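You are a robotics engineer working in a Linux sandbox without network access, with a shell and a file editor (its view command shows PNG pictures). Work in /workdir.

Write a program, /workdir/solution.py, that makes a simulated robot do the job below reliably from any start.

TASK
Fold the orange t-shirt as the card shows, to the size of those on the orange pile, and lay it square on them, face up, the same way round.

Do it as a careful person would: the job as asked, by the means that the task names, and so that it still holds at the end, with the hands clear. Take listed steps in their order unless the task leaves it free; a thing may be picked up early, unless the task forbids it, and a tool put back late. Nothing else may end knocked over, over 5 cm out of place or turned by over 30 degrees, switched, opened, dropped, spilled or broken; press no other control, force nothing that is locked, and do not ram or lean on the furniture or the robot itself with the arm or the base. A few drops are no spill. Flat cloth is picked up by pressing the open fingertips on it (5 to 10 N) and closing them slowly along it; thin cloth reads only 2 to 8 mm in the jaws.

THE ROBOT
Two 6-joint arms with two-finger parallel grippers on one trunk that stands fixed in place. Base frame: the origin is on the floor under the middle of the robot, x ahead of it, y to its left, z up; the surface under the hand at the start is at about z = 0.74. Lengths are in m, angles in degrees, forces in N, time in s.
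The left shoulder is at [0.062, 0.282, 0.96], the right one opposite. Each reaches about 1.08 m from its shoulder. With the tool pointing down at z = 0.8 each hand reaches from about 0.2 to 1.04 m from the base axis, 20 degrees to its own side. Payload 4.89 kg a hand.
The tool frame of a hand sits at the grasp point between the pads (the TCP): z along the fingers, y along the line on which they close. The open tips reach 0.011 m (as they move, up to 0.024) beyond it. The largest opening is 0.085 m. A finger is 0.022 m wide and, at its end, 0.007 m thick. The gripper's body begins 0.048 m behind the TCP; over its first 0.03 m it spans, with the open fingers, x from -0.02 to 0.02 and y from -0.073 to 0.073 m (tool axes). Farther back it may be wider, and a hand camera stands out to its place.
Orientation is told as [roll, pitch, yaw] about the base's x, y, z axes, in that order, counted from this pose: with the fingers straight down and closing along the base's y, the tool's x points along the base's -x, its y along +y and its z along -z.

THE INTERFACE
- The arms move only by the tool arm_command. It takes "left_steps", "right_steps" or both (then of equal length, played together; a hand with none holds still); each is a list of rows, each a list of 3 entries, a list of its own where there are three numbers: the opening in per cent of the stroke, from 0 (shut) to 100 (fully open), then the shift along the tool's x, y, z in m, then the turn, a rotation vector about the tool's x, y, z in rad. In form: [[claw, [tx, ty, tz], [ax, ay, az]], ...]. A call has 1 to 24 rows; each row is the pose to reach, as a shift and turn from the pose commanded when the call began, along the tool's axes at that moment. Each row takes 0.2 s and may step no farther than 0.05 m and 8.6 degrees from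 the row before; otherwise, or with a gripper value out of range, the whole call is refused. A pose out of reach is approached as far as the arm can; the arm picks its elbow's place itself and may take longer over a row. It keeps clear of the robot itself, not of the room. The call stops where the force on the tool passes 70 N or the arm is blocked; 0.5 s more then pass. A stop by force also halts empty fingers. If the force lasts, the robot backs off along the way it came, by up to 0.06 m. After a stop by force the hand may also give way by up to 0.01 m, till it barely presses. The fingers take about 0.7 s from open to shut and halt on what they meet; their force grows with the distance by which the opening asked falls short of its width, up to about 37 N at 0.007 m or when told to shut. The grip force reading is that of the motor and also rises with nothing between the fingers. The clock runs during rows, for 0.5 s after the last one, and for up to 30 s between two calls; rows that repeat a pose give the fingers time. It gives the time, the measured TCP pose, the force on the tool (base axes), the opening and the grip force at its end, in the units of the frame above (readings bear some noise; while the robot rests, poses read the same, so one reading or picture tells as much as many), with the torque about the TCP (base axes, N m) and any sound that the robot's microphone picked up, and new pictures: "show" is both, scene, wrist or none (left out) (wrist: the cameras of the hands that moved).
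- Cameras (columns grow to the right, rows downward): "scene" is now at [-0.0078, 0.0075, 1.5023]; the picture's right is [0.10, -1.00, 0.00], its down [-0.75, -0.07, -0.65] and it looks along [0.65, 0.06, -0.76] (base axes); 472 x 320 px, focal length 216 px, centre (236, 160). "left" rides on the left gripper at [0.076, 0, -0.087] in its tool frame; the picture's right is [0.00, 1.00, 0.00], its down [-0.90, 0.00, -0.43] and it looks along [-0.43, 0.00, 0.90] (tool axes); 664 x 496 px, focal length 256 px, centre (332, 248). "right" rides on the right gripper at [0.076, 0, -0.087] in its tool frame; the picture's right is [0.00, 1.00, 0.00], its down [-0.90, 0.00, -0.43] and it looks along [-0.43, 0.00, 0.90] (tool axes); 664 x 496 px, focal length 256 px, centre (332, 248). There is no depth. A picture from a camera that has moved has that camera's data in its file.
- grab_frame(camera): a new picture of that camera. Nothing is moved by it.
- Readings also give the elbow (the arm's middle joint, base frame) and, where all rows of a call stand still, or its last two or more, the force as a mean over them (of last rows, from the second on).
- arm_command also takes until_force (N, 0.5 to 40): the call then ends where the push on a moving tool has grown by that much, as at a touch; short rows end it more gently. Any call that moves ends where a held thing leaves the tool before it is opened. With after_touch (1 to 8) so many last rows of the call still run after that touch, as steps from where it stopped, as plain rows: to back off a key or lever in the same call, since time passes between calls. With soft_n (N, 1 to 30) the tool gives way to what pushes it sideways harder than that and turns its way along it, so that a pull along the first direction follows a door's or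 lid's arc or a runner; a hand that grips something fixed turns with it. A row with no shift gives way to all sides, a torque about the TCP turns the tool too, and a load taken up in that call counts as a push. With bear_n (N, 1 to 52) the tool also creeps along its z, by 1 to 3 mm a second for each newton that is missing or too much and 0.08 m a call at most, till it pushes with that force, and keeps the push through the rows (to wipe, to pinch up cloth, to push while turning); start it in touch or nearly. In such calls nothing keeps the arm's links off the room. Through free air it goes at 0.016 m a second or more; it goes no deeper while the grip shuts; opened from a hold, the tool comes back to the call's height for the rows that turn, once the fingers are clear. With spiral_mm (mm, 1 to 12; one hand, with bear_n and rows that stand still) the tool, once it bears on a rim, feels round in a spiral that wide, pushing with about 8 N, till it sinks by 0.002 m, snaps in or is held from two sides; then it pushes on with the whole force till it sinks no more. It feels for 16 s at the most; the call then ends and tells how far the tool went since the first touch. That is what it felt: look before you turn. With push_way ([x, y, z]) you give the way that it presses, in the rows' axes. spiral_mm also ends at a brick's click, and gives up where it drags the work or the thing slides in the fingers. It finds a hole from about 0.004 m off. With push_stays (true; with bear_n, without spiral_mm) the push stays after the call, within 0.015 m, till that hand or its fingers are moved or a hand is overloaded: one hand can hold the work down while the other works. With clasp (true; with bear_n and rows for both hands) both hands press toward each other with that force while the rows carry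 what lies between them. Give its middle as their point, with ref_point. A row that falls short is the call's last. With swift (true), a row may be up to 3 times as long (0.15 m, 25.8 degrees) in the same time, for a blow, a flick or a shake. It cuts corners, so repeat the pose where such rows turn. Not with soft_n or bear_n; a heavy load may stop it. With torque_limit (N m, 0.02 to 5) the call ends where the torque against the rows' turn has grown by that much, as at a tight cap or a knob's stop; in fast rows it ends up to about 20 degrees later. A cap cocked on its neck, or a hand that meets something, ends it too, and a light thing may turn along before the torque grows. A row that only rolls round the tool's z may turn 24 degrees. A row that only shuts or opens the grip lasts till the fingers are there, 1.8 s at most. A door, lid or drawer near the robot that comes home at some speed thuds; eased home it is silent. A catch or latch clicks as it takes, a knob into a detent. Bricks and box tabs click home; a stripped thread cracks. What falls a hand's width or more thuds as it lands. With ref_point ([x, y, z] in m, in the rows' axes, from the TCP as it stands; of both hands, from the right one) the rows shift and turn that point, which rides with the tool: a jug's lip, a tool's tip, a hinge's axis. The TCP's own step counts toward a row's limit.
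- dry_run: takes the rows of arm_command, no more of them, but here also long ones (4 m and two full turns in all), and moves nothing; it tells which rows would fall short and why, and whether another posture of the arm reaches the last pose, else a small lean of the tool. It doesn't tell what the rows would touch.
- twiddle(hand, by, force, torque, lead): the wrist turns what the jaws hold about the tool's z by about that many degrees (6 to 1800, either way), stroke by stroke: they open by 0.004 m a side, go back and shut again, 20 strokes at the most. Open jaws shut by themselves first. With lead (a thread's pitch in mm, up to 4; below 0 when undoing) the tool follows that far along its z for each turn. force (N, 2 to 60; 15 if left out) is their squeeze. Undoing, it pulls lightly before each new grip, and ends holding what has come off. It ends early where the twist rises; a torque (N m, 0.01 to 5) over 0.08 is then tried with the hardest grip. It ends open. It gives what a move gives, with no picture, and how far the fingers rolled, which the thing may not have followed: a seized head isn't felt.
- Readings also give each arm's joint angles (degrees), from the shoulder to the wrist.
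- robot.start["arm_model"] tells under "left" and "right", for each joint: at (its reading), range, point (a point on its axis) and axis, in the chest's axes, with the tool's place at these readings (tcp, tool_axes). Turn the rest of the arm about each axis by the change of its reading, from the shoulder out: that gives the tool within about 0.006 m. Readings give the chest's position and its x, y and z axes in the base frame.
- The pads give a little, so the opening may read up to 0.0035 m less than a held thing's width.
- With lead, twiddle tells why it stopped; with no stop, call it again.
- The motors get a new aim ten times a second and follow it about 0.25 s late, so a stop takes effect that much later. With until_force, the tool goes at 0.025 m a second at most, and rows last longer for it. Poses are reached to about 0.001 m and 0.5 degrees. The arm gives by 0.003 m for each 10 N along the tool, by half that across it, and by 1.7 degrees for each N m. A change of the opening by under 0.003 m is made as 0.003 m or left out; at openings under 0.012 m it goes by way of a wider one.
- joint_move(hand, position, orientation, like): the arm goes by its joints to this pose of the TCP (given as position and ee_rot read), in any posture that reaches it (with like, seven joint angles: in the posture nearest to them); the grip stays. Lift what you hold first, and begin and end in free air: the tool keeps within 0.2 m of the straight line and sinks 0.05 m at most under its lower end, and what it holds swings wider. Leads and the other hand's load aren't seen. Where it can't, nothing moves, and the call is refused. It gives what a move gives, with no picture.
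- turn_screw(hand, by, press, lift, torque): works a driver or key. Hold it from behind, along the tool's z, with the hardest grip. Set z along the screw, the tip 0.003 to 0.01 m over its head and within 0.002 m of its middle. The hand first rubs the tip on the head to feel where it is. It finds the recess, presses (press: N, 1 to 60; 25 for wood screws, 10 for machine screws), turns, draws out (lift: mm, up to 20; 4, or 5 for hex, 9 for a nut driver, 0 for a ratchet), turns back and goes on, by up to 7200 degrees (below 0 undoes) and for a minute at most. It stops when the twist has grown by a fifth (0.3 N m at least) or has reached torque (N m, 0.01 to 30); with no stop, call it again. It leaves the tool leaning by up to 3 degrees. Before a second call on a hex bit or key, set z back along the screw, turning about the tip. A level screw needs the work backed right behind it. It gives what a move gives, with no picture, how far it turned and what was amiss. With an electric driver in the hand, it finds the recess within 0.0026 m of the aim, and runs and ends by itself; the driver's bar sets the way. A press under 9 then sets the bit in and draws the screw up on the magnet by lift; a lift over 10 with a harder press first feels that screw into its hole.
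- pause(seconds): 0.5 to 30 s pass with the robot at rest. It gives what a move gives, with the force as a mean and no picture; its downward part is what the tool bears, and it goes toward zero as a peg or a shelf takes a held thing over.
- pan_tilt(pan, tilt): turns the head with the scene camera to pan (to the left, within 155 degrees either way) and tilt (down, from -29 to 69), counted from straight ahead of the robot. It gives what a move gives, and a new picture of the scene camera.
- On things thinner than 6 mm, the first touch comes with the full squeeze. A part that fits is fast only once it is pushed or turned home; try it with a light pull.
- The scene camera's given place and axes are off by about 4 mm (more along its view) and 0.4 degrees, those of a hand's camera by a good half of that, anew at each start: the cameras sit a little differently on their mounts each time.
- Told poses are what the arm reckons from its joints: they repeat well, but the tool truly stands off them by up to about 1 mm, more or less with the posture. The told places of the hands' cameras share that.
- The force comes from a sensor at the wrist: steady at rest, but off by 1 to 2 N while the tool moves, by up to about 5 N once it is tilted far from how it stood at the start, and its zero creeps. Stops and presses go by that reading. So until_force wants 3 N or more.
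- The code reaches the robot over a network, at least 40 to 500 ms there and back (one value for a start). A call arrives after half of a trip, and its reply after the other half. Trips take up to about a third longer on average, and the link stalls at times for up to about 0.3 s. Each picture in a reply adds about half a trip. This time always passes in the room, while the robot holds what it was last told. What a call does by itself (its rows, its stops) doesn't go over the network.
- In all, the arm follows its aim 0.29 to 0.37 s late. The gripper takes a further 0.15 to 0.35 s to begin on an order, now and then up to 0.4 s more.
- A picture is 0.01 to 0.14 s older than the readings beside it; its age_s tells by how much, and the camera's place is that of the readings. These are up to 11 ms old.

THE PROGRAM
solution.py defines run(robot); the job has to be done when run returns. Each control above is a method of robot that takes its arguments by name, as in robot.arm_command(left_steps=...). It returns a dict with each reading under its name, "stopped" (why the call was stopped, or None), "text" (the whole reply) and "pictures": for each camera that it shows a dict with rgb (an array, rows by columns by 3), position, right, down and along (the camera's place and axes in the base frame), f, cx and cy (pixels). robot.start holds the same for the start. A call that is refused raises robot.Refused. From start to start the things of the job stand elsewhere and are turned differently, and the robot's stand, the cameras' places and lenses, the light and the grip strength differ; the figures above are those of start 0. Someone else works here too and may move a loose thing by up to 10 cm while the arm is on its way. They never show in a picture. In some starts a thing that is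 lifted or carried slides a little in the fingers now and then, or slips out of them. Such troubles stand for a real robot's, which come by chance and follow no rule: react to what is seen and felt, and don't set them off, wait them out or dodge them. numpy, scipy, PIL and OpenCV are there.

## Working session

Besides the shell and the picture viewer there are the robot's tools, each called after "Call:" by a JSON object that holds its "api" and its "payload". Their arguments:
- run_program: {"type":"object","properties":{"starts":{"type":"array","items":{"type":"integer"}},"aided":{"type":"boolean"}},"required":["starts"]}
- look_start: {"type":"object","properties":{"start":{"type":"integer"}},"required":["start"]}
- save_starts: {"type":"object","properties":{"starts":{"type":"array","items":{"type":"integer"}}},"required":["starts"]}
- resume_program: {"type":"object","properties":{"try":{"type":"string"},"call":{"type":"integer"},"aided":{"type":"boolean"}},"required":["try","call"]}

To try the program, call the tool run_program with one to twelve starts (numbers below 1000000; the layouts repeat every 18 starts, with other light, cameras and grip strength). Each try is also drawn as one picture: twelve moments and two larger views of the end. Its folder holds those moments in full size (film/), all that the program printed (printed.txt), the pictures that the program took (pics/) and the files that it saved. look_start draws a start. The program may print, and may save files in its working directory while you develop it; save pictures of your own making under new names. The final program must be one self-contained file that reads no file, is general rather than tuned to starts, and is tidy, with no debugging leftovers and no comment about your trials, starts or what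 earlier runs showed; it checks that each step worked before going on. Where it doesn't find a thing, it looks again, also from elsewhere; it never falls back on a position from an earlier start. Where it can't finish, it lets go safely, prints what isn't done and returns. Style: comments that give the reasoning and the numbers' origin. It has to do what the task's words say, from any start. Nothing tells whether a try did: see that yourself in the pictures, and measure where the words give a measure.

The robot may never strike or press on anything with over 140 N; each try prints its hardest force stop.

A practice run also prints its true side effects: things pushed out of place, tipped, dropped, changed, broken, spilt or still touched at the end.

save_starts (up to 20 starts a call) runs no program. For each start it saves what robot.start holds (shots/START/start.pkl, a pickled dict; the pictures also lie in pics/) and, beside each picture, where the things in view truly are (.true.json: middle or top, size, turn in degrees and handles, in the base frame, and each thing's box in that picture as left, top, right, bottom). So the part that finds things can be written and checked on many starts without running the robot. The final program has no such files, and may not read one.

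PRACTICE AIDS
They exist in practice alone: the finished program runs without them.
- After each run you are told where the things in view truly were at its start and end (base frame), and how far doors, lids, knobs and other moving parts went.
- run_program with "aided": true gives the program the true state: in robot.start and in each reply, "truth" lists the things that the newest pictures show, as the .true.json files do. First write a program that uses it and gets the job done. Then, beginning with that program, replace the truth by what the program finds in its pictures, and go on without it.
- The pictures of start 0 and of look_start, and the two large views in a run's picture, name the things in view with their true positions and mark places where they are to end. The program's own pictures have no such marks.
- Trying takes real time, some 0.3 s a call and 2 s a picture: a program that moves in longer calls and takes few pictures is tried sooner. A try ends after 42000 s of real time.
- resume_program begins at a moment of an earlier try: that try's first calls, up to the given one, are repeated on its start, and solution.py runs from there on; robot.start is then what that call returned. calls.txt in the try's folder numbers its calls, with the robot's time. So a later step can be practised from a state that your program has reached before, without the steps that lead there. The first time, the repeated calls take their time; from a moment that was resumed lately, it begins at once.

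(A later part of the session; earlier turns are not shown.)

View /workdir/dev/out/a.png

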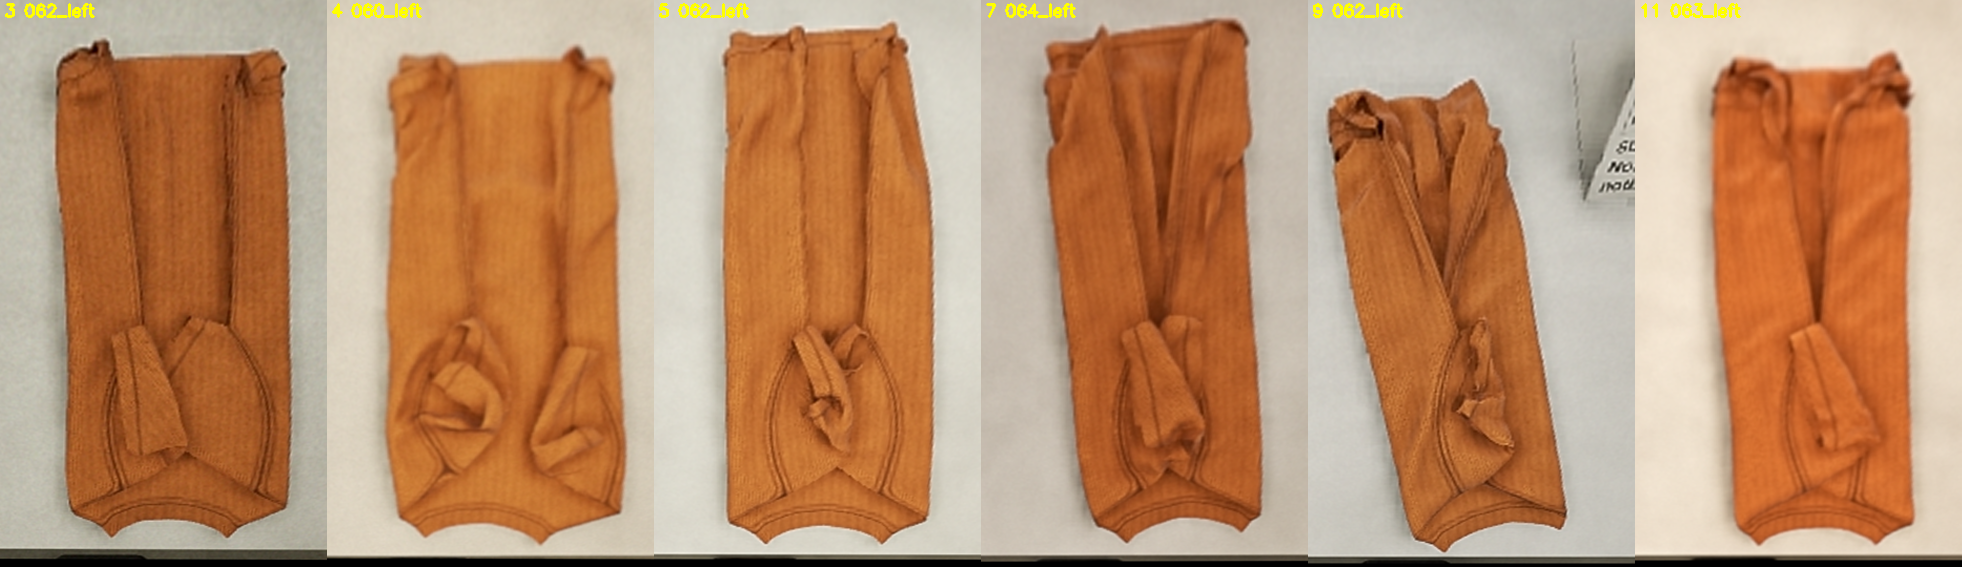

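```bash
cd /workdir/dev; wc -l src/*; cat src/a_head.py src/b_vision.py
```

```text
   95 src/a_head.py
  141 src/b_vision.py
  129 src/c_arms.py
  281 src/d_job.py
    2 src/z_run.py
  648 total
"""Fold the orange t-shirt as the card shows and lay it on the pile.

The card's steps are: face down, sides in, hem to top, turn over. Each step is
planned from a hand camera's picture and checked in the next one.
"""
import cv2
import numpy as np
from scipy.ndimage import binary_fill_holes
from scipy.spatial import cKDTree
from scipy.spatial.transform import Rotation

HANDS = ("left", "right")
SIDE = {"left": 1, "right": -1}
X, Y, Z = np.eye(3)

TABLE = 0.7405          # height at which the finger tips meet the table
CLOTH = TABLE + 0.002   # top of the flat shirt: two layers of 1 mm
TIP = 0.024             # shut finger tips reach this far beyond the TCP

# The shirt laid flat, as (along, across) from the point between the collar's peaks.
PEAK = np.array([0.0, 0.058])
SEAM = np.array([0.050, 0.153])
SLEEVE_TIP = np.array([0.135, 0.270])
SLEEVE_LOW = np.array([0.205, 0.200])
ARMPIT = np.array([0.190, 0.178])
HEM = np.array([0.472, 0.177])
SHOULDER_LINE = float(np.linalg.norm(SLEEVE_TIP - PEAK))


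class Trouble(Exception):
    """A step went wrong in a way that it cannot mend by itself."""


# ---------------------------------------------------------------- geometry

def unit(v):
    return np.asarray(v, float) / np.linalg.norm(v)


def about(axis, degrees):
    return Rotation.from_rotvec(unit(axis) * np.radians(degrees)).as_matrix()


def down(yaw=0.0):
    """Tool axes with the fingers straight down; at yaw 0 they close along y."""
    return about(Z, yaw) @ np.diag([-1.0, 1.0, -1.0])


def heading(v):
    return float(np.degrees(np.arctan2(v[1], v[0])))


def wrap(degrees, period=360.0):
    return (degrees + period / 2) % period - period / 2


def flat(v, z=0.0):
    return np.array([v[0], v[1], z])


class Frame:
    """Axes in the table's plane: u along the shirt, v to the left of u."""

    def __init__(self, origin, angle):
        self.origin, self.angle = np.array(origin, float), float(angle)
        self.u, self.v = about(Z, angle)[:2, :2].T

    def at(self, along, across):
        return self.origin + np.multiply.outer(along, self.u) + np.multiply.outer(across, self.v)

    def local(self, points):
        return (np.asarray(points) - self.origin) @ np.array([self.u, self.v]).T


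def area(outline):
    return cv2.contourArea(np.float32(outline))


def resampled(outline, step=0.002):
    """The closed outline, anticlockwise, with evenly spaced points."""
    if cv2.contourArea(np.float32(outline), True) < 0:
        outline = outline[::-1]
    ring = np.vstack([outline, outline[:1]])
    s = np.r_[0, np.cumsum(np.linalg.norm(np.diff(ring, axis=0), axis=1))]
    t = np.arange(0, s[-1], step)
    return np.c_[np.interp(t, s, ring[:, 0]), np.interp(t, s, ring[:, 1])]


def inside(outline, points):
    """How far the points lie inside the outline (negative: outside)."""
    ring = np.float32(outline)
    return np.array([cv2.pointPolygonTest(ring, (float(x), float(y)), True)
                     for x, y in np.atleast_2d(points)])


# ------------------------------------------------------------------ vision

def onto(pic, pixels, z):
    """Where the rays through these pixels (column, row) meet the height z."""
    pixels = np.asarray(pixels, float) + 0.5
    rays = (np.array(pic["along"])
            + np.outer((pixels[:, 0] - pic["cx"]) / pic["f"], pic["right"])
            + np.outer((pixels[:, 1] - pic["cy"]) / pic["f"], pic["down"]))
    eye = np.array(pic["position"])
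    reach = (z - eye[2]) / np.minimum(rays[:, 2], -0.05)
    return eye[:2] + rays[:, :2] * reach[:, None]


def pixel_of(pic, points, z):
    d = np.c_[points, np.full(len(points), z)] - pic["position"]
    depth = np.maximum(d @ pic["along"], 1e-3)
    return np.c_[pic["cx"] + pic["f"] * (d @ pic["right"]) / depth,
                 pic["cy"] + pic["f"] * (d @ pic["down"]) / depth] - 0.5


def warmth(rgb):
    """(red - blue) / red: about 0.78 on the cloth and 0.05 on the table, in any light."""
    rgb = np.float32(rgb)
    return (rgb[..., 0] - rgb[..., 2]) / np.maximum(rgb[..., 0], 60.0)


def orange_patches(pic):
    """Outlines, in pixels, of the orange things. The cut at half the cloth's warmth
    is made in a threefold enlargement, which puts an edge to a third of a pixel."""
    rgb = cv2.GaussianBlur(np.float32(pic["rgb"]), (0, 0), 0.6)
    rgb = cv2.resize(rgb, None, fx=3, fy=3, interpolation=cv2.INTER_LINEAR)
    warm = warmth(rgb)
    mask = np.uint8((warm > 0.42) & (rgb[..., 1] < 0.85 * rgb[..., 0]))
    mask = cv2.morphologyEx(mask, cv2.MORPH_OPEN, np.ones((3, 3), np.uint8))
    rings, _ = cv2.findContours(mask, cv2.RETR_EXTERNAL, cv2.CHAIN_APPROX_NONE)
    patches = []
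    for ring in rings:
        if cv2.contourArea(ring) > 400:
            smooth = cv2.blur(np.float32(np.tile(ring[:, 0], (3, 1))), (1, 5))
            patches.append((smooth[len(ring):2 * len(ring):2] + 0.5) / 3 - 0.5)
    return patches


def from_above(pic, xs, ys):
    """The picture as a map of the table's plane: the grid's points and their colours."""
    grid = np.stack(np.meshgrid(xs, ys, indexing="ij"), -1)
    where = np.float32(pixel_of(pic, grid.reshape(-1, 2), TABLE)).reshape(grid.shape)
    return grid, np.float32(cv2.remap(pic["rgb"], where, None, cv2.INTER_LINEAR))


def table_edges(pic):
    """x of the white table's near and far edge, and y of its left edge."""
    xs, ys = np.arange(0.33, 1.10, 0.002), np.arange(-0.3, 0.75, 0.002)
    darkest = from_above(pic, xs, ys)[1].min(-1)
    # White is bright in all three colours; floor, green table and cloth are not.
    white = darkest > 0.72 * np.percentile(darkest, 85)
    ahead = np.flatnonzero(white.mean(1) > 0.15)
    across = np.flatnonzero(white[ahead[0]:ahead[-1]].mean(0) > 0.5)
    return xs[ahead[0]] - 0.001, xs[ahead[-1]] + 0.001, ys[across[-1]] + 0.001


def card_edge(pic, near, far, left):
    """y of the card's left edge. Its paper is as white as the table, so it is found by
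    its lettering: dark strokes, close together, that are not on or beside a shirt."""
    grid, rgb = from_above(pic, np.arange(near + 0.1, far - 0.015, 0.002), np.arange(-0.55, left - 0.05, 0.002))
    gray = rgb.mean(-1)
    cloth = cv2.dilate(np.uint8(binary_fill_holes(warmth(rgb) > 0.42)), np.ones((21, 21)))
    ink = (gray < 0.75 * cv2.morphologyEx(gray, cv2.MORPH_CLOSE, np.ones((9, 9)))) & (cloth == 0)
    letters = grid[ink & (cv2.blur(np.float32(ink), (9, 9)) > 0.15)]
    # The letters begin up to 0.02 m from the edge.
    return letters[:, 1].max() + 0.02 if len(letters) else -0.55


def corners(outline, span=7, least=35.0):
    """Indices of the outward corners of a resampled outline."""
    before, after = outline - np.roll(outline, span, 0), np.roll(outline, -span, 0) - outline
    turn = wrap(np.degrees(np.arctan2(*after.T[::-1]) - np.arctan2(*before.T[::-1])))
    sharpest = np.max([np.roll(turn, k) for k in range(-span, span + 1)], 0)
    return np.flatnonzero((turn >= sharpest) & (turn > least))


def shoulder_lines(outline):
    """The two edges from the collar's peaks to the sleeves' tips, or None.

    They are the only pair of nearly straight edges of that length which run between
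    outward corners and start a neck's width apart. Each comes as points 2 mm apart,
    from the peak outward; going round anticlockwise, the first leads to the collar.
    """
    n, marks = len(outline), corners(outline)
    runs = []
    for i in marks:
        for j in marks:
            chord, arc = np.linalg.norm(outline[j] - outline[i]), (j - i) % n * 0.002
            if abs(chord - SHOULDER_LINE) < 0.035 and arc < 1.08 * chord:
                runs.append((i, j, abs(chord - SHOULDER_LINE) + arc - chord))
    pairs = [(e + f, i, j, k, m) for i, j, e in runs for k, m, f in runs
             if 0.03 < (k - j) % n * 0.002 < 0.20
             and 0.03 < np.linalg.norm(outline[k] - outline[j]) < 0.14]
    if not pairs:
        return None
    _, i, j, k, m = min(pairs)
    return (outline[(j - np.arange((j - i) % n + 1)) % n],
            outline[(k + np.arange((m - k) % n + 1)) % n])


def mirrored(points):
    return np.vstack([points, np.array(points) * (1, -1)])


def between(a, b):
    return np.linspace(a, b, int(np.linalg.norm(np.subtract(b, a)) / 0.006) + 2)


# The edges of the flat shirt that show however the sleeves lie.
BODY = mirrored(np.vstack([between((HEM[0], 0), HEM), between(HEM, (0.26, HEM[1])), between(PEAK, SEAM)]))


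def fitted(model, outline, guess):
    """The frame near `guess` in which the model's edge points lie on the outline,
    and how far each stays from it. Points that fit badly get little say."""
    tree, frame = cKDTree(outline), guess
    for slack in np.geomspace(0.04, 0.004, 40):
        miss, index = tree.query(frame.at(*model.T))
        weight = 1 / (1 + (miss / slack) ** 2)
        mine, theirs = np.average(model, 0, weight), np.average(outline[index], 0, weight)
        (xx, xy), (yx, yy) = ((model - mine).T * weight) @ (outline[index] - theirs)
        angle = heading((xx + yy, xy - yx))
        frame = Frame(theirs - Frame((0, 0), angle).at(*mine), angle)
    return frame, tree.query(frame.at(*model.T))[0]



def boxed(outline, angle):
    """The smallest rectangle round an outline: its frame, with the origin in the middle
    of one end and u nearest to this angle, its length and its width."""
    turn = cv2.minAreaRect(np.float32(outline))[2]
    axes = Frame((0, 0), angle + wrap(turn - angle, 90))
    low, high = axes.local(outline).min(0), axes.local(outline).max(0)
    return Frame(axes.at(low[0], (low[1] + high[1]) / 2), axes.angle), *(high - low)
```

```bash
cd /workdir/dev; cat src/c_arms.py src/z_run.py; cat mk.sh harness.py e5.py e7.py e8.py
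```

```text
# -------------------------------------------------------------------- arms

def stretch(hand, position, axes):
    """Distance from shoulder to wrist that this pose asks for; the arm has 0.817 m.

    The links are those of the robot's arm model: the first axis stands at
    (0.06, +-0.42, 0.96), the wrist lies 0.134 m inward of the arm's plane, and its
    last two links are 0.100 and 0.242 m long.
    """
    wrist = position - 0.242 * axes[:, 2] - (0.06, 0.42 * SIDE[hand], 0.96)
    swing = np.arctan2(wrist[1], wrist[0]) + SIDE[hand] * np.arcsin(0.134 / np.hypot(*wrist[:2]))
    ahead = np.array([np.cos(swing), np.sin(swing), 0.0])
    joint = wrist - 0.100 * unit(np.cross(axes[:, 2], np.cross(Z, ahead)))
    return float(np.hypot(joint @ ahead, joint[2]))


def tips_at(point, axes, lift=0.0):
    """TCP for finger tips over this point, their lowest corner `lift` above the table."""
    corner = 0.011 * abs(axes[2, 0]) + 0.007 * abs(axes[2, 1])
    return flat(point, TABLE + lift + corner) - TIP * axes[:, 2]


def leaned(hand, point, axes, most=30):
    """These axes, leaned about the closing line just as far as the reach calls for.
    Leaning about that line keeps both finger tips at one height."""
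    tries = [about(axes[:, 1], a) @ axes for a in sorted(range(-most, most + 1, 2), key=abs)]
    needs = [stretch(hand, tips_at(point, a, 0.03), a) for a in tries]
    return next((a for a, need in zip(tries, needs) if need < 0.803), tries[int(np.argmin(needs))])


def reaching(hand, tips, axes):
    """These axes, turned away from the shoulder just as far as the reach calls for."""
    out = unit(flat(tips - (0.06, 0.42 * SIDE[hand], 0)))
    # The arm is longest with the fingers 21 degrees below level, turned a little inward.
    best = about(Z, -8 * SIDE[hand]) @ unit(out - 0.38 * Z)
    most = np.degrees(np.arccos(axes[:, 2] @ best))
    tries = [about(np.cross(axes[:, 2], best), a) @ axes for a in np.arange(0, most, 2)]
    return next((a for a in tries if stretch(hand, tips - TIP * a[:, 2], a) < 0.806), tries[-1])


def closing_along(direction, near_yaw):
    """Fingers down and closing along this direction, in the nearer of the two ways."""
    return down(near_yaw + wrap(heading(direction) - 90 - near_yaw, 180))


class Arms:
    """Moves the hands to poses given in the base frame, as (position, axes, opening)."""

    def __init__(self, robot):
        self.robot, self.reply = robot, robot.start
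        self.aim = {hand: (*self.pose(hand), 100.0) for hand in HANDS}

    def pose(self, hand):
        turn = Rotation.from_euler("xyz", self.reply[hand + "_ee_rot"], degrees=True)
        return np.array(self.reply[hand + "_position"]), turn.as_matrix() @ down()

    def width(self, hand):
        return self.reply[hand + "_grip_width"]

    def force(self, hand):
        return np.array(self.reply[hand + "_wrist_force"])

    def unloaded(self, hand):
        """The measured pose, less what a load bends the arm: 0.15 mm for each newton
        across the tool and twice that along it."""
        position, axes = self.pose(hand)
        force = self.force(hand)
        if np.linalg.norm(force) > 3:
            position = position - 0.00015 * (force + axes[:, 2] * (force @ axes[:, 2]))
        return position, axes

    def rows(self, hand, path):
        origin, base, _ = self.aim[hand]
        return [[float(opening), (base.T @ (position - origin)).tolist(),
                 Rotation.from_matrix(base.T @ axes).as_rotvec().tolist()]
                for position, axes, opening in path]

    def plan(self, goals, step):
        """Cut the way through each hand's goals into rows within a row's limits.
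        What a goal leaves out (or gives as None) stays as it is."""
        paths = {hand: [self.aim[hand]] for hand in goals}
        for stage in zip(*goals.values()):
            legs, count = {}, 1
            for hand, goal in zip(goals, stage):
                old = paths[hand][-1]
                new = [o if g is None else g for o, g in zip(old, (*goal, None, None, None))]
                shift = np.array(new[0]) - old[0]
                turn = Rotation.from_matrix(old[1].T @ new[1]).as_rotvec()
                legs[hand] = old, shift, turn, new[2] - old[2]
                count = max(count, np.linalg.norm(shift) / step, np.degrees(np.linalg.norm(turn)) / 8.0)
            count = int(np.ceil(count - 1e-6))
            for hand, (old, shift, turn, grip) in legs.items():
                paths[hand] += [(old[0] + shift * t, old[1] @ Rotation.from_rotvec(turn * t).as_matrix(),
                                 old[2] + grip * t) for t in np.arange(1, count + 1) / count]
        return {hand: path[1:] for hand, path in paths.items()}

    def move(self, goals, step=0.045, **options):
        """Play the goals of one hand or both together. Tells whether they got there."""
        paths = self.plan(goals, step)
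        for first in range(0, len(next(iter(paths.values()))), 24):
            parts = {hand: path[first:first + 24] for hand, path in paths.items()}
            self.reply = self.robot.arm_command(
                **{hand + "_steps": self.rows(hand, part) for hand, part in parts.items()}, **options)
            cut_short = bool(self.reply["stopped"]) or "out of reach" in self.reply["text"]
            worst = 0.0
            for hand, part in parts.items():
                position, axes, opening = part[-1]
                reached, turned = self.unloaded(hand)
                if "bear_n" in options:     # the tool sets its own depth
                    position = position + axes[:, 2] * ((reached - position) @ axes[:, 2])
                miss = np.linalg.norm(reached - position)
                astray = cut_short or miss > 0.005
                self.aim[hand] = (reached, turned, opening) if astray else (position, axes, opening)
                worst = max(worst, miss)
            if self.reply["stopped"] or worst > 0.015:
                return False
        return True

    def go(self, goals, step=0.045, **options):
        if not self.move(goals, step, **options):
            raise Trouble("a hand was stopped on its way or could not reach")

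    def raised(self, hand, by):
        return (self.aim[hand][0] + by * Z,)

    def picture(self, hand):
        return self.robot.grab_frame(camera=hand)["pictures"][hand]


def run(robot):
    job = Job(robot)
#!/bin/bash
# usage: mk.sh experiment.py   (no argument: the clean program)
cd /workdir/dev
if [ -z "$1" ]; then cat src/*.py > ../solution.py; else cat src/*.py harness.py "$1" > ../solution.py; fi
python -m py_compile ../solution.py && rm -rf ../__pycache__


# ======================= development harness =======================
import time as _time, builtins as _b
_LOG=open('log.txt','w')
def print(*a,**k): _b.print(*a,file=_LOG,**k); _LOG.flush()
np.set_printoptions(precision=4, suppress=True, linewidth=170)
class Spy:
    def __init__(s, robot):
        s.r=robot; s.start=robot.start; s.Refused=robot.Refused; s.t0=_time.time(); s.cams=(); s.n=0
        if robot.start['time']>0: s.start=robot.pause(seconds=0.5)
    def truth(s,r):
        for t in r.get('truth') or []:
            if t['name']=='orange t-shirt': print('   truth',{k:v for k,v in t.items() if k not in('name','box')})
    def arm_command(s, **kw):
        r=s.r.arm_command(**kw); s.n+=1
        hs=[h for h in HANDS if h+'_steps' in kw]
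        print('#%d t%.1f real %.0f n%d %s'%(s.n,r['time'],_time.time()-s.t0,len(kw[hs[0]+'_steps']),{k:v for k,v in kw.items() if 'steps' not in k} or ''),
              *['| %s %s %s F%s w%.4f g%.0f'%(h[0],r[h+'_position'],r[h+'_ee_rot'],r[h+'_wrist_force'],r[h+'_grip_width'],r[h+'_finger_force']) for h in hs])
        extra=[l[:300] for l in r['text'].split('\n') if any(w in l for w in ('short','stopped','sound','heard','left the','slip','slid'))]
        if extra or r['stopped']: print('      >>',r['stopped'],extra)
        if s.cams and min(r[h+'_position'][2] for h in hs)<1.09 or s.cams and r[hs[0]+'_grip_width']<0.02:
            for c in s.cams:
                if c=='scene' or c in hs: s.r.grab_frame(camera=c); s.n+=1
        return r
    def grab_frame(s, **kw):
        r=s.r.grab_frame(**kw); s.n+=1
        if r['pictures'][kw['camera']]['position'][2]>1.05: s.truth(r)
        return r
    def __getattr__(s,k):
        s.n+=1
        return getattr(s.r,k)
def begin(robot, cams=(), **known):
    spy=Spy(robot); spy.cams=cams; job=Job(spy)
    for h in HANDS:
        w=spy.start[h+'_grip_width']; job.arms.aim[h]=(*job.arms.unloaded(h), 0 if w<0.025 else min(100,w/0.0853*100))
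    job.__dict__.update(known)
    return job
_STARTS=np.array([[0.568, 0.294, 1.051, 0.533, -0.175, 0.993], [0.633, 0.145, 1.063, 0.681, -0.369, 1.049], [0.593, 0.248, 1.072, 0.601, -0.357, 0.986], [0.568, 0.229, 0.996, 0.633, -0.233, 1.05], [0.724, 0.347, 0.987, 0.654, -0.288, 0.985], [0.696, 0.35, 1.002, 0.521, -0.294, 1.023], [0.499, 0.255, 1.034, 0.548, -0.295, 1.035], [0.549, 0.113, 1.061, 0.503, -0.319, 1.04], [0.501, 0.252, 1.087, 0.712, -0.318, 0.986], [0.633, 0.357, 0.989, 0.608, -0.11, 1.044], [0.54, 0.148, 0.997, 0.534, -0.259, 1.016], [0.602, 0.186, 1.05, 0.63, -0.276, 0.989], [0.692, 0.283, 1.029, 0.564, -0.242, 1.079], [0.631, 0.219, 1.087, 0.543, -0.297, 1.077], [0.658, 0.146, 0.997, 0.616, -0.396, 1.087], [0.678, 0.294, 1.042, 0.641, -0.298, 1.028], [0.535, 0.168, 1.075, 0.659, -0.363, 1.018], [0.571, 0.378, 0.997, 0.538, -0.156, 1.012]])
def layout(robot): return int(np.argmin(np.linalg.norm(_STARTS-(robot.start['left_position']+robot.start['right_position']),axis=1)))
V={0:{},
1:dict(top=0.36,start=-0.04,side_in=-0.004,hem_in=0.003),
2:dict(top=0.40,side_in=0.004,side_sweep=0.0,hem_sweep=0.0),
3:dict(top=0.33,start=-0.10,side_yaw=1,side_in=0.014,side_open=24,hem_yaw=90,hem_in=0.02,hem_open=30),
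4:dict(top=0.42,start=0.0,drag=0.05,side_yaw=1,side_in=0.008,side_open=30,hem_yaw=90,hem_in=0.014,hem_open=36,hem_roll=25),
5:dict(top=0.38,start=0.04,side_roll=45,side_in=-0.002,side_low=0.025,side_sweep=0.0),
6:dict(top=0.38,start=-0.06,side_open=20,open2=22,hem_open=26),
7:dict(top=0.40,start=-0.06,slack1=0.04,side_low=0.035,side_short=0.03,hem_low=0.045),
8:dict(top=0.36,start=0.0,drag=0.09,side_low=0.010,side_sweep=0.045,hem_low=0.02,hem_sweep=0.04),
9:dict(top=0.40,start=-0.03,side_in=0.002,side_open=42,lay_pitch=-15),
10:dict(top=0.44,start=-0.03,side_yaw=1,side_in=0.018,side_open=30,side_low=0.012,side_sweep=0.045,hem_yaw=90,hem_in=0.022,hem_low=0.02,hem_sweep=0.04,hem_roll=25),
11:dict(top=0.34,start=-0.06,side_roll=15,hem_roll=15,lay_pitch=-15)}
def run(robot):
    P.update(V.get(layout(robot),{}))
    job=begin(robot)
    try: job.do()
    except Exception as e:
        import traceback; print(traceback.format_exc()); _b.print('ERR',repr(e))
def run(robot):
    job=begin(robot)
    try: job.do()
    except Exception as e:
        import traceback; print(traceback.format_exc()); _b.print('ERR',repr(e))
def run(robot):
    job=begin(robot,cams=('left','right'),near=0.43,far=0.993,left=0.445,card=-0.29,pile=Frame((0.465,-0.379),-2),length=0.238,width=0.215)
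    pack=Frame((0.4571,-0.0025),0.97)
    try:
        job.turn_over(pack,0.247,0.222)
        job.arms.robot.cams=()
        job.overview(); job.arms.picture('right')
    except Exception as e:
        import traceback; print(traceback.format_exc()); _b.print('ERR',repr(e))
```

```bash
cd /workdir/dev; cat src/d_job.py
```

```text
# ----------------------------------------------------------------- the job

ASKEW = 21.0
EMPTY = 0.0008
P = dict(arc=0.225, slack1=0.025, open1=36, drag=0.07,
         across=0.160, in2=0.004, open2=30, slack2=0.004, start=0.0, top=0.38, pitch2=25, step2=0.03,
         side_yaw=0, side_in=0.0, side_open=30, side_roll=35, side_lean=0, side_short=0.025, side_low=0.018, side_sweep=0.03, side_arc=0.75,
         tip_in=0.012, tip_yaw=0, hem_along=0.448,
         press=4, hem_yaw=0, hem_roll=35, hem_in=0.006, hem_open=36, hem_across=0.075, hem_short=0.025, hem_low=0.03, hem_sweep=0.03,
         bite=dict(left=(8, 0.05, 0.006, 0.035, 0.003), right=(30, 0.055, 0.006, 0.025, 0.003)), bite_splay=6, bite_in=0.03,
         hang=0.0, lay_slack=0.0, lay_first=0.015, lay_last=0.0, lay_pitch=25, lay_z=0.022)


def aloft(hand, position):
    """The point over or short of this one from which a hand can cross the card and the pile."""
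    most, least = (0.70, 0.96) if hand == "right" else (0.86, 0.90)
    return np.array([min(position[0], most), position[1], max(position[2], least)])


class Job:
    def __init__(self, robot):
        self.arms = Arms(robot)
        self.pile = None

    # ---- looking

    def overview(self, y=0.13):
        """Raise both hands and return the left hand's picture of the whole table."""
        arms = self.arms
        goals = {"left": (np.array([0.66, y, 1.21]), about(Y, -3) @ down(), 100),
                 "right": (np.array([0.66, -0.40, 1.10]), down(), 100)}
        arms.go({hand: [(aloft(hand, arms.aim[hand][0]),), goal, goal] for hand, goal in goals.items()})
        return arms.picture("left")

    def patches_on_table(self, pic):
        outlines = [(onto(pic, patch, CLOTH), patch) for patch in orange_patches(pic)]
        return [patch for outline, patch in outlines
                if outline[:, 0].min() < self.far - 0.05 and outline[:, 1].min() < self.left - 0.05]

    def shirt_in(self, pic, z=CLOTH):
        outlines = [onto(pic, patch, z) for patch in self.patches_on_table(pic)]
        outlines = [o for o in outlines if self.pile is None or inside(o, self.pile.at(0.12, 0))[0] < 0]
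        return resampled(max(outlines, key=area))

    def find_pile(self, shirt):
        pic = self.arms.picture("right")
        outlines = [onto(pic, patch, 0.765) for patch in self.patches_on_table(pic)]
        pile = max((o for o in outlines if inside(shirt, o.mean(0))[0] < -0.05), key=area)
        self.pile, self.length, self.width = boxed(pile, 0)
        self.pile_left = pile[:, 1].max()

    def survey(self):
        pic = self.overview()
        self.near, self.far, self.left = table_edges(pic)
        self.card = card_edge(pic, self.near, self.far, self.left)
        shirt = self.shirt_in(pic)
        self.find_pile(shirt)
        self.place = Frame((self.near + 0.033, max(self.pile_left + 0.235, self.card + 0.15, min(self.left - 0.33, 0.02))), ASKEW)
        return shirt

    # ---- cloth handling

    def press(self, force):
        arms = self.arms
        for _ in range(4):
            arms.move({hand: [(), (), ()] for hand in HANDS}, bear_n=force)
            if all(arms.force(hand)[2] > 0.6 * force for hand in HANDS):
                return
        raise Trouble("no touch")

    def pinch(self, grips, opening, lift=0.004):
        """Press the open tips on the cloth at each hand's (point, axes) and shut them."""
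        arms = self.arms
        arms.go({hand: [(aloft(hand, tips_at(point, axes)), axes, opening), (tips_at(point, axes, 0.05),), (tips_at(point, axes, lift),)]
                 for hand, (point, axes) in grips.items()})
        self.press(7)
        arms.move({hand: [(None, None, 0)] for hand in grips}, bear_n=7)
        if not all(arms.width(hand) > EMPTY for hand in grips):
            raise Trouble("no pinch")

    def fold(self, grips, line, way, roll, short, low, sweep, arc, opening, lift=0.004):
        arms = self.arms
        self.pinch({hand: grip[:2] for hand, grip in grips.items()}, opening, lift)
        hinge, goals, away = np.cross(Z, flat(way)), {}, {}
        for hand, (point, axes, upright) in grips.items():
            radius = (line - point) @ way
            travel = 2 * radius - short
            rolled = [about(hinge, a) @ about(flat(way), b) @ upright for a in range(roll, -1, -5) for b in (0, 8, -8, 16, -16)]
            last = next((a for a in rolled if stretch(hand, tips_at(point + way * (travel + sweep), a, 0.06), a) < 0.803), axes)
            turn = Rotation.from_matrix(last @ axes.T).as_rotvec()
            goals[hand] = []
            for t in np.linspace(0, 1, 9)[1:]:
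                turned = Rotation.from_rotvec(turn * t).as_matrix() @ axes
                height = arc * travel / 2 * np.sin(np.pi * t) + low * t
                goals[hand].append((tips_at(point + way * travel * (1 - np.cos(np.pi * t)) / 2, turned, height), turned))
            end = goals[hand][-1][0]
            away[hand] = [(end + flat(sweep * way),), (end + flat((sweep + 0.01) * way, 0.04),)]
        arms.go(goals, step=0.03)
        arms.go({hand: [(None, None, 35)] for hand in HANDS})
        arms.go(away, step=0.02)

    def slide(self, now, goal, spots):
        arms = self.arms

        def pose(hand, t, lift):
            frame = Frame(now.origin + t * (goal.origin - now.origin), now.angle + t * (goal.angle - now.angle))
            along, across, yaw, lean = spots[hand]
            axes = down(frame.angle + yaw)
            axes = about(axes[:, 1], lean) @ axes
            return tips_at(frame.at(along, across), axes, lift), axes, 30

        arms.go({hand: [(aloft(hand, pose(hand, 0, 0)[0]), *pose(hand, 0, 0)[1:]), pose(hand, 0, 0.07), pose(hand, 0, 0.012)] for hand in HANDS})
        self.press(P["press"])
        lifts = {hand: arms.aim[hand][0][2] - pose(hand, 0, 0)[0][2] for hand in HANDS}
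        arms.move({hand: [pose(hand, t, lifts[hand]) for t in (1 / 3, 2 / 3, 1)] for hand in HANDS}, step=0.015, bear_n=P["press"])
        arms.go({hand: [arms.raised(hand, 0.05)] for hand in HANDS}, step=0.025)

    # ---- step 1

    def face_down(self, shirt):
        arms = self.arms
        lines = dict(zip(("right", "left"), shoulder_lines(shirt)))
        grips = {}
        for hand, line in lines.items():
            k = len(line) - 1 - int((0.258 - P["arc"]) / 0.002)
            along = unit(line[k + 8] - line[k - 16])
            inward = SIDE[hand] * np.array([-along[1], along[0]])
            point = line[k] + 0.006 * inward
            axes = closing_along(along, 20 * SIDE[hand])
            grips[hand] = point, leaned(hand, point, about(axes[:, 1], -16) @ axes)
        self.pinch(grips, P["open1"])
        held = np.array([np.interp(P["arc"], [0, 0.107, 0.252], c) for c in zip(PEAK, SEAM, SLEEVE_TIP)]) + (0.005, -P["slack1"])
        hang = HEM[0] - held[0] + 0.03
        frame = Frame(self.place.origin - (P["drag"], 0.3 * P["drag"]), ASKEW)

        def holding(hand, along, height, pitch):
            axes = about(Z, frame.angle) @ about(Y, -pitch) @ down(15 * SIDE[hand])
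            return flat(frame.at(along, SIDE[hand] * held[1]), TABLE + height) - 0.015 * axes[:, 2], axes

        arms.go({hand: [arms.raised(hand, 0.05), holding(hand, 0.30, 0.27, 35),
                        holding(hand, 0.50, hang + 0.04, 60), (), (), ()] for hand in HANDS})
        arms.go({hand: [holding(hand, 0.50, hang - 0.02, 60), holding(hand, held[0] + 0.14, 0.15, 45),
                        holding(hand, held[0] + 0.03, 0.05, 35), holding(hand, held[0], 0.025, 30)]
                 for hand in HANDS}, step=0.035)
        arms.go({hand: [(None, None, 40)] for hand in HANDS})
        arms.go({hand: [holding(hand, held[0] - 0.02, 0.07, 25), holding(hand, held[0], 0.14, 15)] for hand in HANDS})
        return frame

    def spread(self, now):
        arms, frame = self.arms, self.place
        held, across, top, pitch = HEM[0] - P["in2"], P["across"], P["top"], P["pitch2"]
        crease = 0.12
        grips = {}
        for hand in HANDS:
            point = now.at(held, SIDE[hand] * across)
            grips[hand] = point, leaned(hand, point, down(now.angle))
        self.pinch(grips, P["open2"])

        def holding(hand, frame, along, height, pitch=None):
            point = frame.at(along, SIDE[hand] * (across - P["slack2"]))
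            axes = down(frame.angle)
            axes = leaned(hand, point, axes) if pitch is None else about(flat(frame.v), -pitch) @ axes
            return tips_at(point, axes, height), axes

        arms.go({hand: [holding(hand, now, held - 0.02, 0.06), holding(hand, now, crease + 0.20, 0.24, pitch),
                        holding(hand, now, crease + P["start"], top, pitch), (), (), ()] for hand in HANDS})
        arms.go({hand: [holding(hand, now, crease + 0.14, top - 0.05, pitch), holding(hand, frame, 0.34, 0.14, 28),
                        holding(hand, frame, held - 0.04, 0.035), holding(hand, frame, held, 0.010)] for hand in HANDS}, step=P["step2"])
        arms.go({hand: [(None, None, 40)] for hand in HANDS})
        arms.go({hand: [arms.raised(hand, 0.05)] for hand in HANDS}, step=0.025)
        return frame

    # ---- step 2

    def side_in(self, frame, shirt, side):
        edge = frame.local(shirt) * (1, side)
        sleeve = edge[(edge[:, 0] < 0.26) & (edge[:, 1] > 0.12)]
        for across in np.arange(sleeve[:, 1].max() - P["side_in"], 0.13, -0.001):
            chord = sleeve[sleeve[:, 1] > across - 0.011, 0]
            if np.ptp(chord) > 0.02 + 2 * P["tip_in"]:
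                break
        cuff = frame.at((chord.min() + chord.max()) / 2, side * across)
        band = edge[(abs(edge[:, 0] - P["hem_along"]) < 0.015) & (edge[:, 1] > 0)]
        hem = frame.at(P["hem_along"], side * (np.median(band[:, 1]) - P["side_in"]))
        grips = {}
        for hand, point in (("right", cuff), ("left", hem)):
            turn = 20 if (hand, side) == ("left", -1) else 0
            upright = down(frame.angle + (90 if hand == "left" else -90 * side) + turn) if not P["side_yaw"] else down(frame.angle)
            lean = about(flat(frame.u), -side * P["side_lean"]) if (hand, side) != ("left", -1) else np.eye(3)
            grips[hand] = point, leaned(hand, point, lean @ upright), upright
        self.fold(grips, frame.at(0, side * self.width / 2), -side * frame.v,
                  P["side_roll"], P["side_short"], P["side_low"], P["side_sweep"], P["side_arc"], P["side_open"])

    # ---- step 3

    def square_up(self, strip):
        start = np.array([self.near + 0.012, max(0.0, self.pile_left + 0.15)])
        goal = Frame(start, heading((0.46, max(0.0, self.card + 0.17 - start[1]))))
        self.slide(strip, goal, {"right": (0.07, -0.06, 0, 0), "left": (0.37, 0.05, 0, 0)})
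        return goal

    def hem_to_top(self, strip, length):
        grips = {}
        for hand in HANDS:
            point = strip.at(length - P["hem_in"], SIDE[hand] * P["hem_across"])
            upright = about(flat(strip.u), -8 * SIDE[hand]) @ down(strip.angle - P["hem_yaw"] * SIDE[hand])
            grips[hand] = point, leaned(hand, point, upright) if not P["hem_yaw"] else upright, upright
        self.fold(grips, strip.at(length / 2, 0), -strip.u, P["hem_roll"], P["hem_short"], P["hem_low"], P["hem_sweep"], 0.75, P["hem_open"], 0.008)

    # ---- step 4

    def bite(self, pack, length, across):
        arms, goals = self.arms, {}
        for hand in HANDS:
            pitch, gap, beyond, final, rise = P["bite"][hand]
            axes = about(Z, pack.angle) @ about(Y, pitch) @ about(X, -SIDE[hand] * P["bite_splay"]) @ down(-90 * SIDE[hand])
            outward = axes[:, 1] * np.sign(axes[:2, 1] @ pack.u)

            def pose(along, lift, gap):
                tips = TIP - 0.013 * (gap / 0.085) ** 2
                low = 0.011 * abs(axes[2, 0]) + 0.007 * abs(axes[2, 1])
                finger = flat(pack.at(along, SIDE[hand] * across), TABLE + lift + low)
                return finger - gap / 2 * outward - tips * axes[:, 2], axes, gap / 0.00085

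            first = length + beyond
            goals[hand] = [(aloft(hand, pose(first, 0, gap)[0] - 0.05 * X), axes, gap / 0.00085), pose(first, 0.04, gap), pose(first, 0.001, gap)]
            goals[hand] += [pose(first + t * (length - final - first), rise * t * t - 0.001, gap * (1 - t))
                            for t in (0.12, 0.24, 0.36, 0.48, 0.6, 0.72, 1)]
        arms.go({hand: goal[:3] for hand, goal in goals.items()})
        arms.go({hand: [()] for hand in HANDS})
        arms.move({hand: goal[3:-1] for hand, goal in goals.items()})
        arms.move({hand: goal[-1:] for hand, goal in goals.items()})

    def turn_over(self, pack, length, width):
        arms, across = self.arms, width / 2 - P["bite_in"]
        self.bite(pack, length, across)
        hang, top = length + P["hang"], 0.781

        def holding(hand, frame, along, z, pitch):
            point = flat(frame.at(along, SIDE[hand] * (across - P["lay_slack"])), z)
            axes = about(Z, frame.angle) @ about(Y, -pitch) @ about(X, -SIDE[hand] * P["bite_splay"]) @ down(-90 * SIDE[hand])
            axes = reaching(hand, point, axes)
            return point - TIP * axes[:, 2], axes

        back = P["bite"]["left"][0]
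        arms.go({hand: [holding(hand, pack, length - 0.03, TABLE + 0.06, -back), holding(hand, pack, 0.14, TABLE + 0.18, 0),
                        holding(hand, pack, 0.10, top + hang + 0.04, 15)] for hand in HANDS}, step=0.03)
        first, last = self.length + P["lay_first"], self.length - length + P["lay_last"]
        arms.go({hand: [holding(hand, self.pile, first - 0.08, top + hang + 0.04, 30), holding(hand, self.pile, first, top + hang + 0.03, 35), (), ()]
                 for hand in HANDS}, step=0.03)
        arms.go({hand: [holding(hand, self.pile, first, top + hang, 35), holding(hand, self.pile, last + 0.55 * hang, top + 0.62 * hang, 30),
                        holding(hand, self.pile, last + 0.2 * hang, top + 0.28 * hang, P["lay_pitch"]),
                        holding(hand, self.pile, last + 0.012, top + P["lay_z"], P["lay_pitch"])] for hand in HANDS}, step=0.02)
        arms.go({hand: [(None, None, 45)] for hand in HANDS})
        arms.go({hand: [(arms.aim[hand][0] - flat(0.035 * self.pile.u, -0.01),), (arms.aim[hand][0] - flat(0.045 * self.pile.u, -0.08),)]
                 for hand in HANDS}, step=0.02)

    def do(self):
        shirt = self.survey()
        frame = self.face_down(shirt)
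        frame, _ = fitted(BODY, self.shirt_in(self.overview()), frame)
        frame = self.spread(frame)
        shirt = self.shirt_in(self.overview())
        frame, _ = fitted(BODY, shirt, frame)
        self.side_in(frame, shirt, -1)
        shirt = self.shirt_in(self.overview())
        frame, _ = fitted(BODY[BODY[:, 1] > -0.09], shirt, frame)
        self.side_in(frame, shirt, 1)
        strip, length, width = boxed(self.shirt_in(self.overview()), frame.angle)
        print("strip", strip.origin, strip.angle, length, width)
        strip = self.square_up(strip)
        strip, length, width = boxed(self.shirt_in(self.overview()), strip.angle)
        print("strip", strip.origin, strip.angle, length, width)
        self.hem_to_top(strip, length)
        pack, length, width = boxed(self.shirt_in(self.overview(), 0.748), strip.angle)
        print("pack", pack.origin, pack.angle, length, width)
        self.turn_over(pack, length, width)
        self.overview()
        self.arms.picture("right")
```

```bash
cd /workdir/dev; cat sh2.py zoom.py lg.py viz.py; cat m2.py; ls ../runs | tail -20; ls ../runs/020_start3/pics | head -50
```

```text
"""sh2.py run_glob picks [cols] [scale]: pictures of runs; overview pictures are rectified"""
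import sys,glob,cv2,numpy as np
from viz import load,ortho
from mont import mont
ims=[];lab=[]
for R in sorted(glob.glob('/workdir/runs/%s'%sys.argv[1]),key=lambda s:(s.split('_start')[0],int(s.split('start')[-1]))):
    f=[x for x in sorted(glob.glob(R+'/pics/*.png')) if '/000_' not in x]
    sel=sys.argv[2]
    if sel.startswith('o'): f=[x for x in f if 'scene' not in x and load(x)['position'][2]>1.25]; sel=sel[1:]
    try: f=eval('f[%s]'%sel) if ':' in sel else [f[int(i)] for i in sel.split(',')]
    except IndexError: continue
    for x in f:
        p=load(x)
        if 'scene' in x: im=cv2.resize(p['rgb'][:,:,::-1],None,fx=1.4,fy=1.4,interpolation=cv2.INTER_CUBIC)
        elif p['position'][2]>1.25 and p['along'][2]<-0.8: im=ortho(p,x=(0.37,1.0),y=(-0.37,0.47),res=0.63/496,grid=len(sys.argv)>5)
        else: im=p['rgb'][::-1,::-1,::-1].copy()
        ims.append(im); lab.append(R.split('/')[-1].replace('_start',':')+' '+x.split('/')[-1][:-4])
cv2.imwrite('/workdir/dev/out/a.png',mont(ims,int(sys.argv[3]) if len(sys.argv)>3 else 3,float(sys.argv[4]) if len(sys.argv)>4 else 0.75,lab))
print(len(ims))
"""zoom.py cols scale run:pic[:x0,x1,y0,y1] ..."""
import sys,glob,cv2,numpy as np
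from viz import load,ortho
from mont import mont
ims=[];lab=[]
for a in sys.argv[3:]:
    r,s,n,*b=a.split(':'); f=glob.glob('/workdir/runs/%s_start%s/pics/%03d_*.png'%(r,s,int(n)))[0]
    b=eval(b[0]) if b else (0.40,1.0,-0.2,0.4)
    ims.append(ortho(load(f),z=0.745,x=b[:2],y=b[2:],res=0.001,grid=False)); lab.append(a[:12])
cv2.imwrite('/workdir/dev/out/a.png',mont(ims,int(sys.argv[1]),float(sys.argv[2]),lab))
"""compact view of pinches etc: lg.py run [starts]"""
import sys,re,glob
for R in sorted(glob.glob('/workdir/runs/%s_start*'%sys.argv[1]),key=lambda s:int(s.split('start')[-1])):
    if len(sys.argv)>2 and R.split('start')[-1] not in sys.argv[2:]: continue
    out=[]; prev=None
    for l in open(R+'/log.txt'):
        if l.startswith('#'):
            w=re.findall(r' w([\d.]+)',l); z=re.findall(r'[lr] \[[^,]+, [^,]+, ([^\]]+)\]',l); F=re.findall(r'F\[[^,]+, [^,]+, ([^\]]+)\]',l)
            if "'bear_n': 7" in l and ' n1 ' in l: out.append('%s pinch(%s)'%(l.split()[0],'/'.join('%.1f'%(1000*float(x)) for x in w)))
            last=l.split()[:4]
        elif '>>' in l: out.append(last[0]+' >>'+l.strip()[3:130])
        elif l.startswith('   truth'):
            t=re.search(r"'top_z': ([\d.]+)",l).group(1)
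            if not out or out[-1]!='z'+t: out.append('z'+t)
        elif l.split(' ')[0] in('strip','pack','note'): out.append('['+re.sub(r'(\.\d{3})\d+',r'\1',l.strip())+']')
    print(R.split('_')[-1],last[3],'s:',' '.join(out))
import numpy as np, cv2, pickle, json, glob, sys
def load(png):
    d=json.load(open(png[:-4]+'.json')); d={k:(np.array(v) if isinstance(v,list) else v) for k,v in d.items()}
    d['rgb']=cv2.imread(png)[:,:,::-1].copy(); return d
def project(pic,P):
    d=np.asarray(P,float)-pic['position']; z=d@pic['along']
    return pic['cx']+pic['f']*(d@pic['right'])/z-0.5, pic['cy']+pic['f']*(d@pic['down'])/z-0.5
def ortho(pic,z=0.742,x=(0.38,1.08),y=(-0.65,0.55),res=0.001,grid=True):
    X,Y=np.meshgrid(np.arange(x[1],x[0],-res),np.arange(y[1],y[0],-res),indexing='ij')
    u,v=project(pic,np.dstack([X,Y,np.full_like(X,z)]))
    o=cv2.remap(pic['rgb'],u.astype('f4'),v.astype('f4'),cv2.INTER_CUBIC)[:,:,::-1].copy()
    if grid:
        g=o.copy()
        for gx in np.arange(np.ceil(x[0]*20)/20,x[1],0.05):
            r=int(round((x[1]-gx)/res)); cv2.line(g,(0,r),(o.shape[1],r),(255,255,0),1); cv2.putText(o,'%.2f'%gx,(0,r-2),0,0.4,(255,0,0),1)
        for gy in np.arange(np.ceil(y[0]*20)/20,y[1],0.05):
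            c=int(round((y[1]-gy)/res)); cv2.line(g,(c,0),(c,o.shape[0]),(255,255,0),1); cv2.putText(o,'%.2f'%gy,(c+2,o.shape[0]-4),0,0.4,(255,0,0),1)
        o=cv2.addWeighted(o,0.75,g,0.25,0)
    return o
if __name__=='__main__':
    cv2.imwrite('/workdir/dev/out/a.png',ortho(load(sys.argv[1]),float(sys.argv[2]) if len(sys.argv)>2 else 0.742))
from mock import *
import glob,sys
exec(''.join(open(f).read() for f in sorted(glob.glob('src/*.py'))+['harness.py',sys.argv[1]]))
import io,contextlib,builtins
T=np.array([PEAK,SEAM,SLEEVE_TIP,SLEEVE_LOW,ARMPIT,HEM]); T=np.vstack([T,T[::-1]*(1,-1),[[0.025,0]]])
def hook(name,after):
    old=getattr(Job,name)
    def new(self,*a,**k):
        m.report('  look') if 0 else None
        r=old(self,*a,**k); after(r,*a); m.report('  %d %s'%(i,name)); return r
    setattr(Job,name,new)
def st(f,pts): m.f=f; m.pts=pts; m.shirt=f.at(*pts.T)
def cut(r,f,s,side):
    p=m.pts.copy(); p[p[:,1]*side>0.105,1]=0.105*side; st(m.f,p)
hook('face_down',lambda r,*a: st(r,T)); hook('spread',lambda r,*a: st(r,T)); hook('side_in',cut)
hook('square_up',lambda r,*a: st(r,m.pts)); hook('hem_to_top',lambda r,*a: st(m.f,np.array([[0,.105],[.24,.105],[.24,-.105],[0,-.105]])))
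hook('turn_over',lambda r,*a: None)
_rep=Mock.report
def rep(s,tag):
    with contextlib.redirect_stdout(io.StringIO()) as o: _rep(s,tag)
    if o.getvalue().strip()!=tag.strip(): builtins.print(o.getvalue(),end='')
Mock.report=rep
P0=dict(P) if 'P' in globals() else None
for i in map(int,sys.argv[2:]):
    if P0: P.update(P0)
    m=Mock(i); run(m); m.report('  %d end'%i)
018_start4
018_start5
018_start6
018_start7
018_start8
018_start9
019_start0
020_start0
020_start1
020_start10
020_start11
020_start2
020_start3
020_start4
020_start5
020_start6
020_start7
020_start8
020_start9
021_start3
000_left.json
000_left.png
000_right.json
000_right.png
000_scene.json
000_scene.png
002_left.json
002_left.png
003_right.json
003_right.png
016_left.json
016_left.png
029_left.json
029_left.png
040_left.json
040_left.png
052_left.json
052_left.png
062_left.json
062_left.png
074_left.json
074_left.png
082_left.json
082_left.png
083_right.json
083_right.png
095_left.json
095_left.png
096_right.json
096_right.png
```

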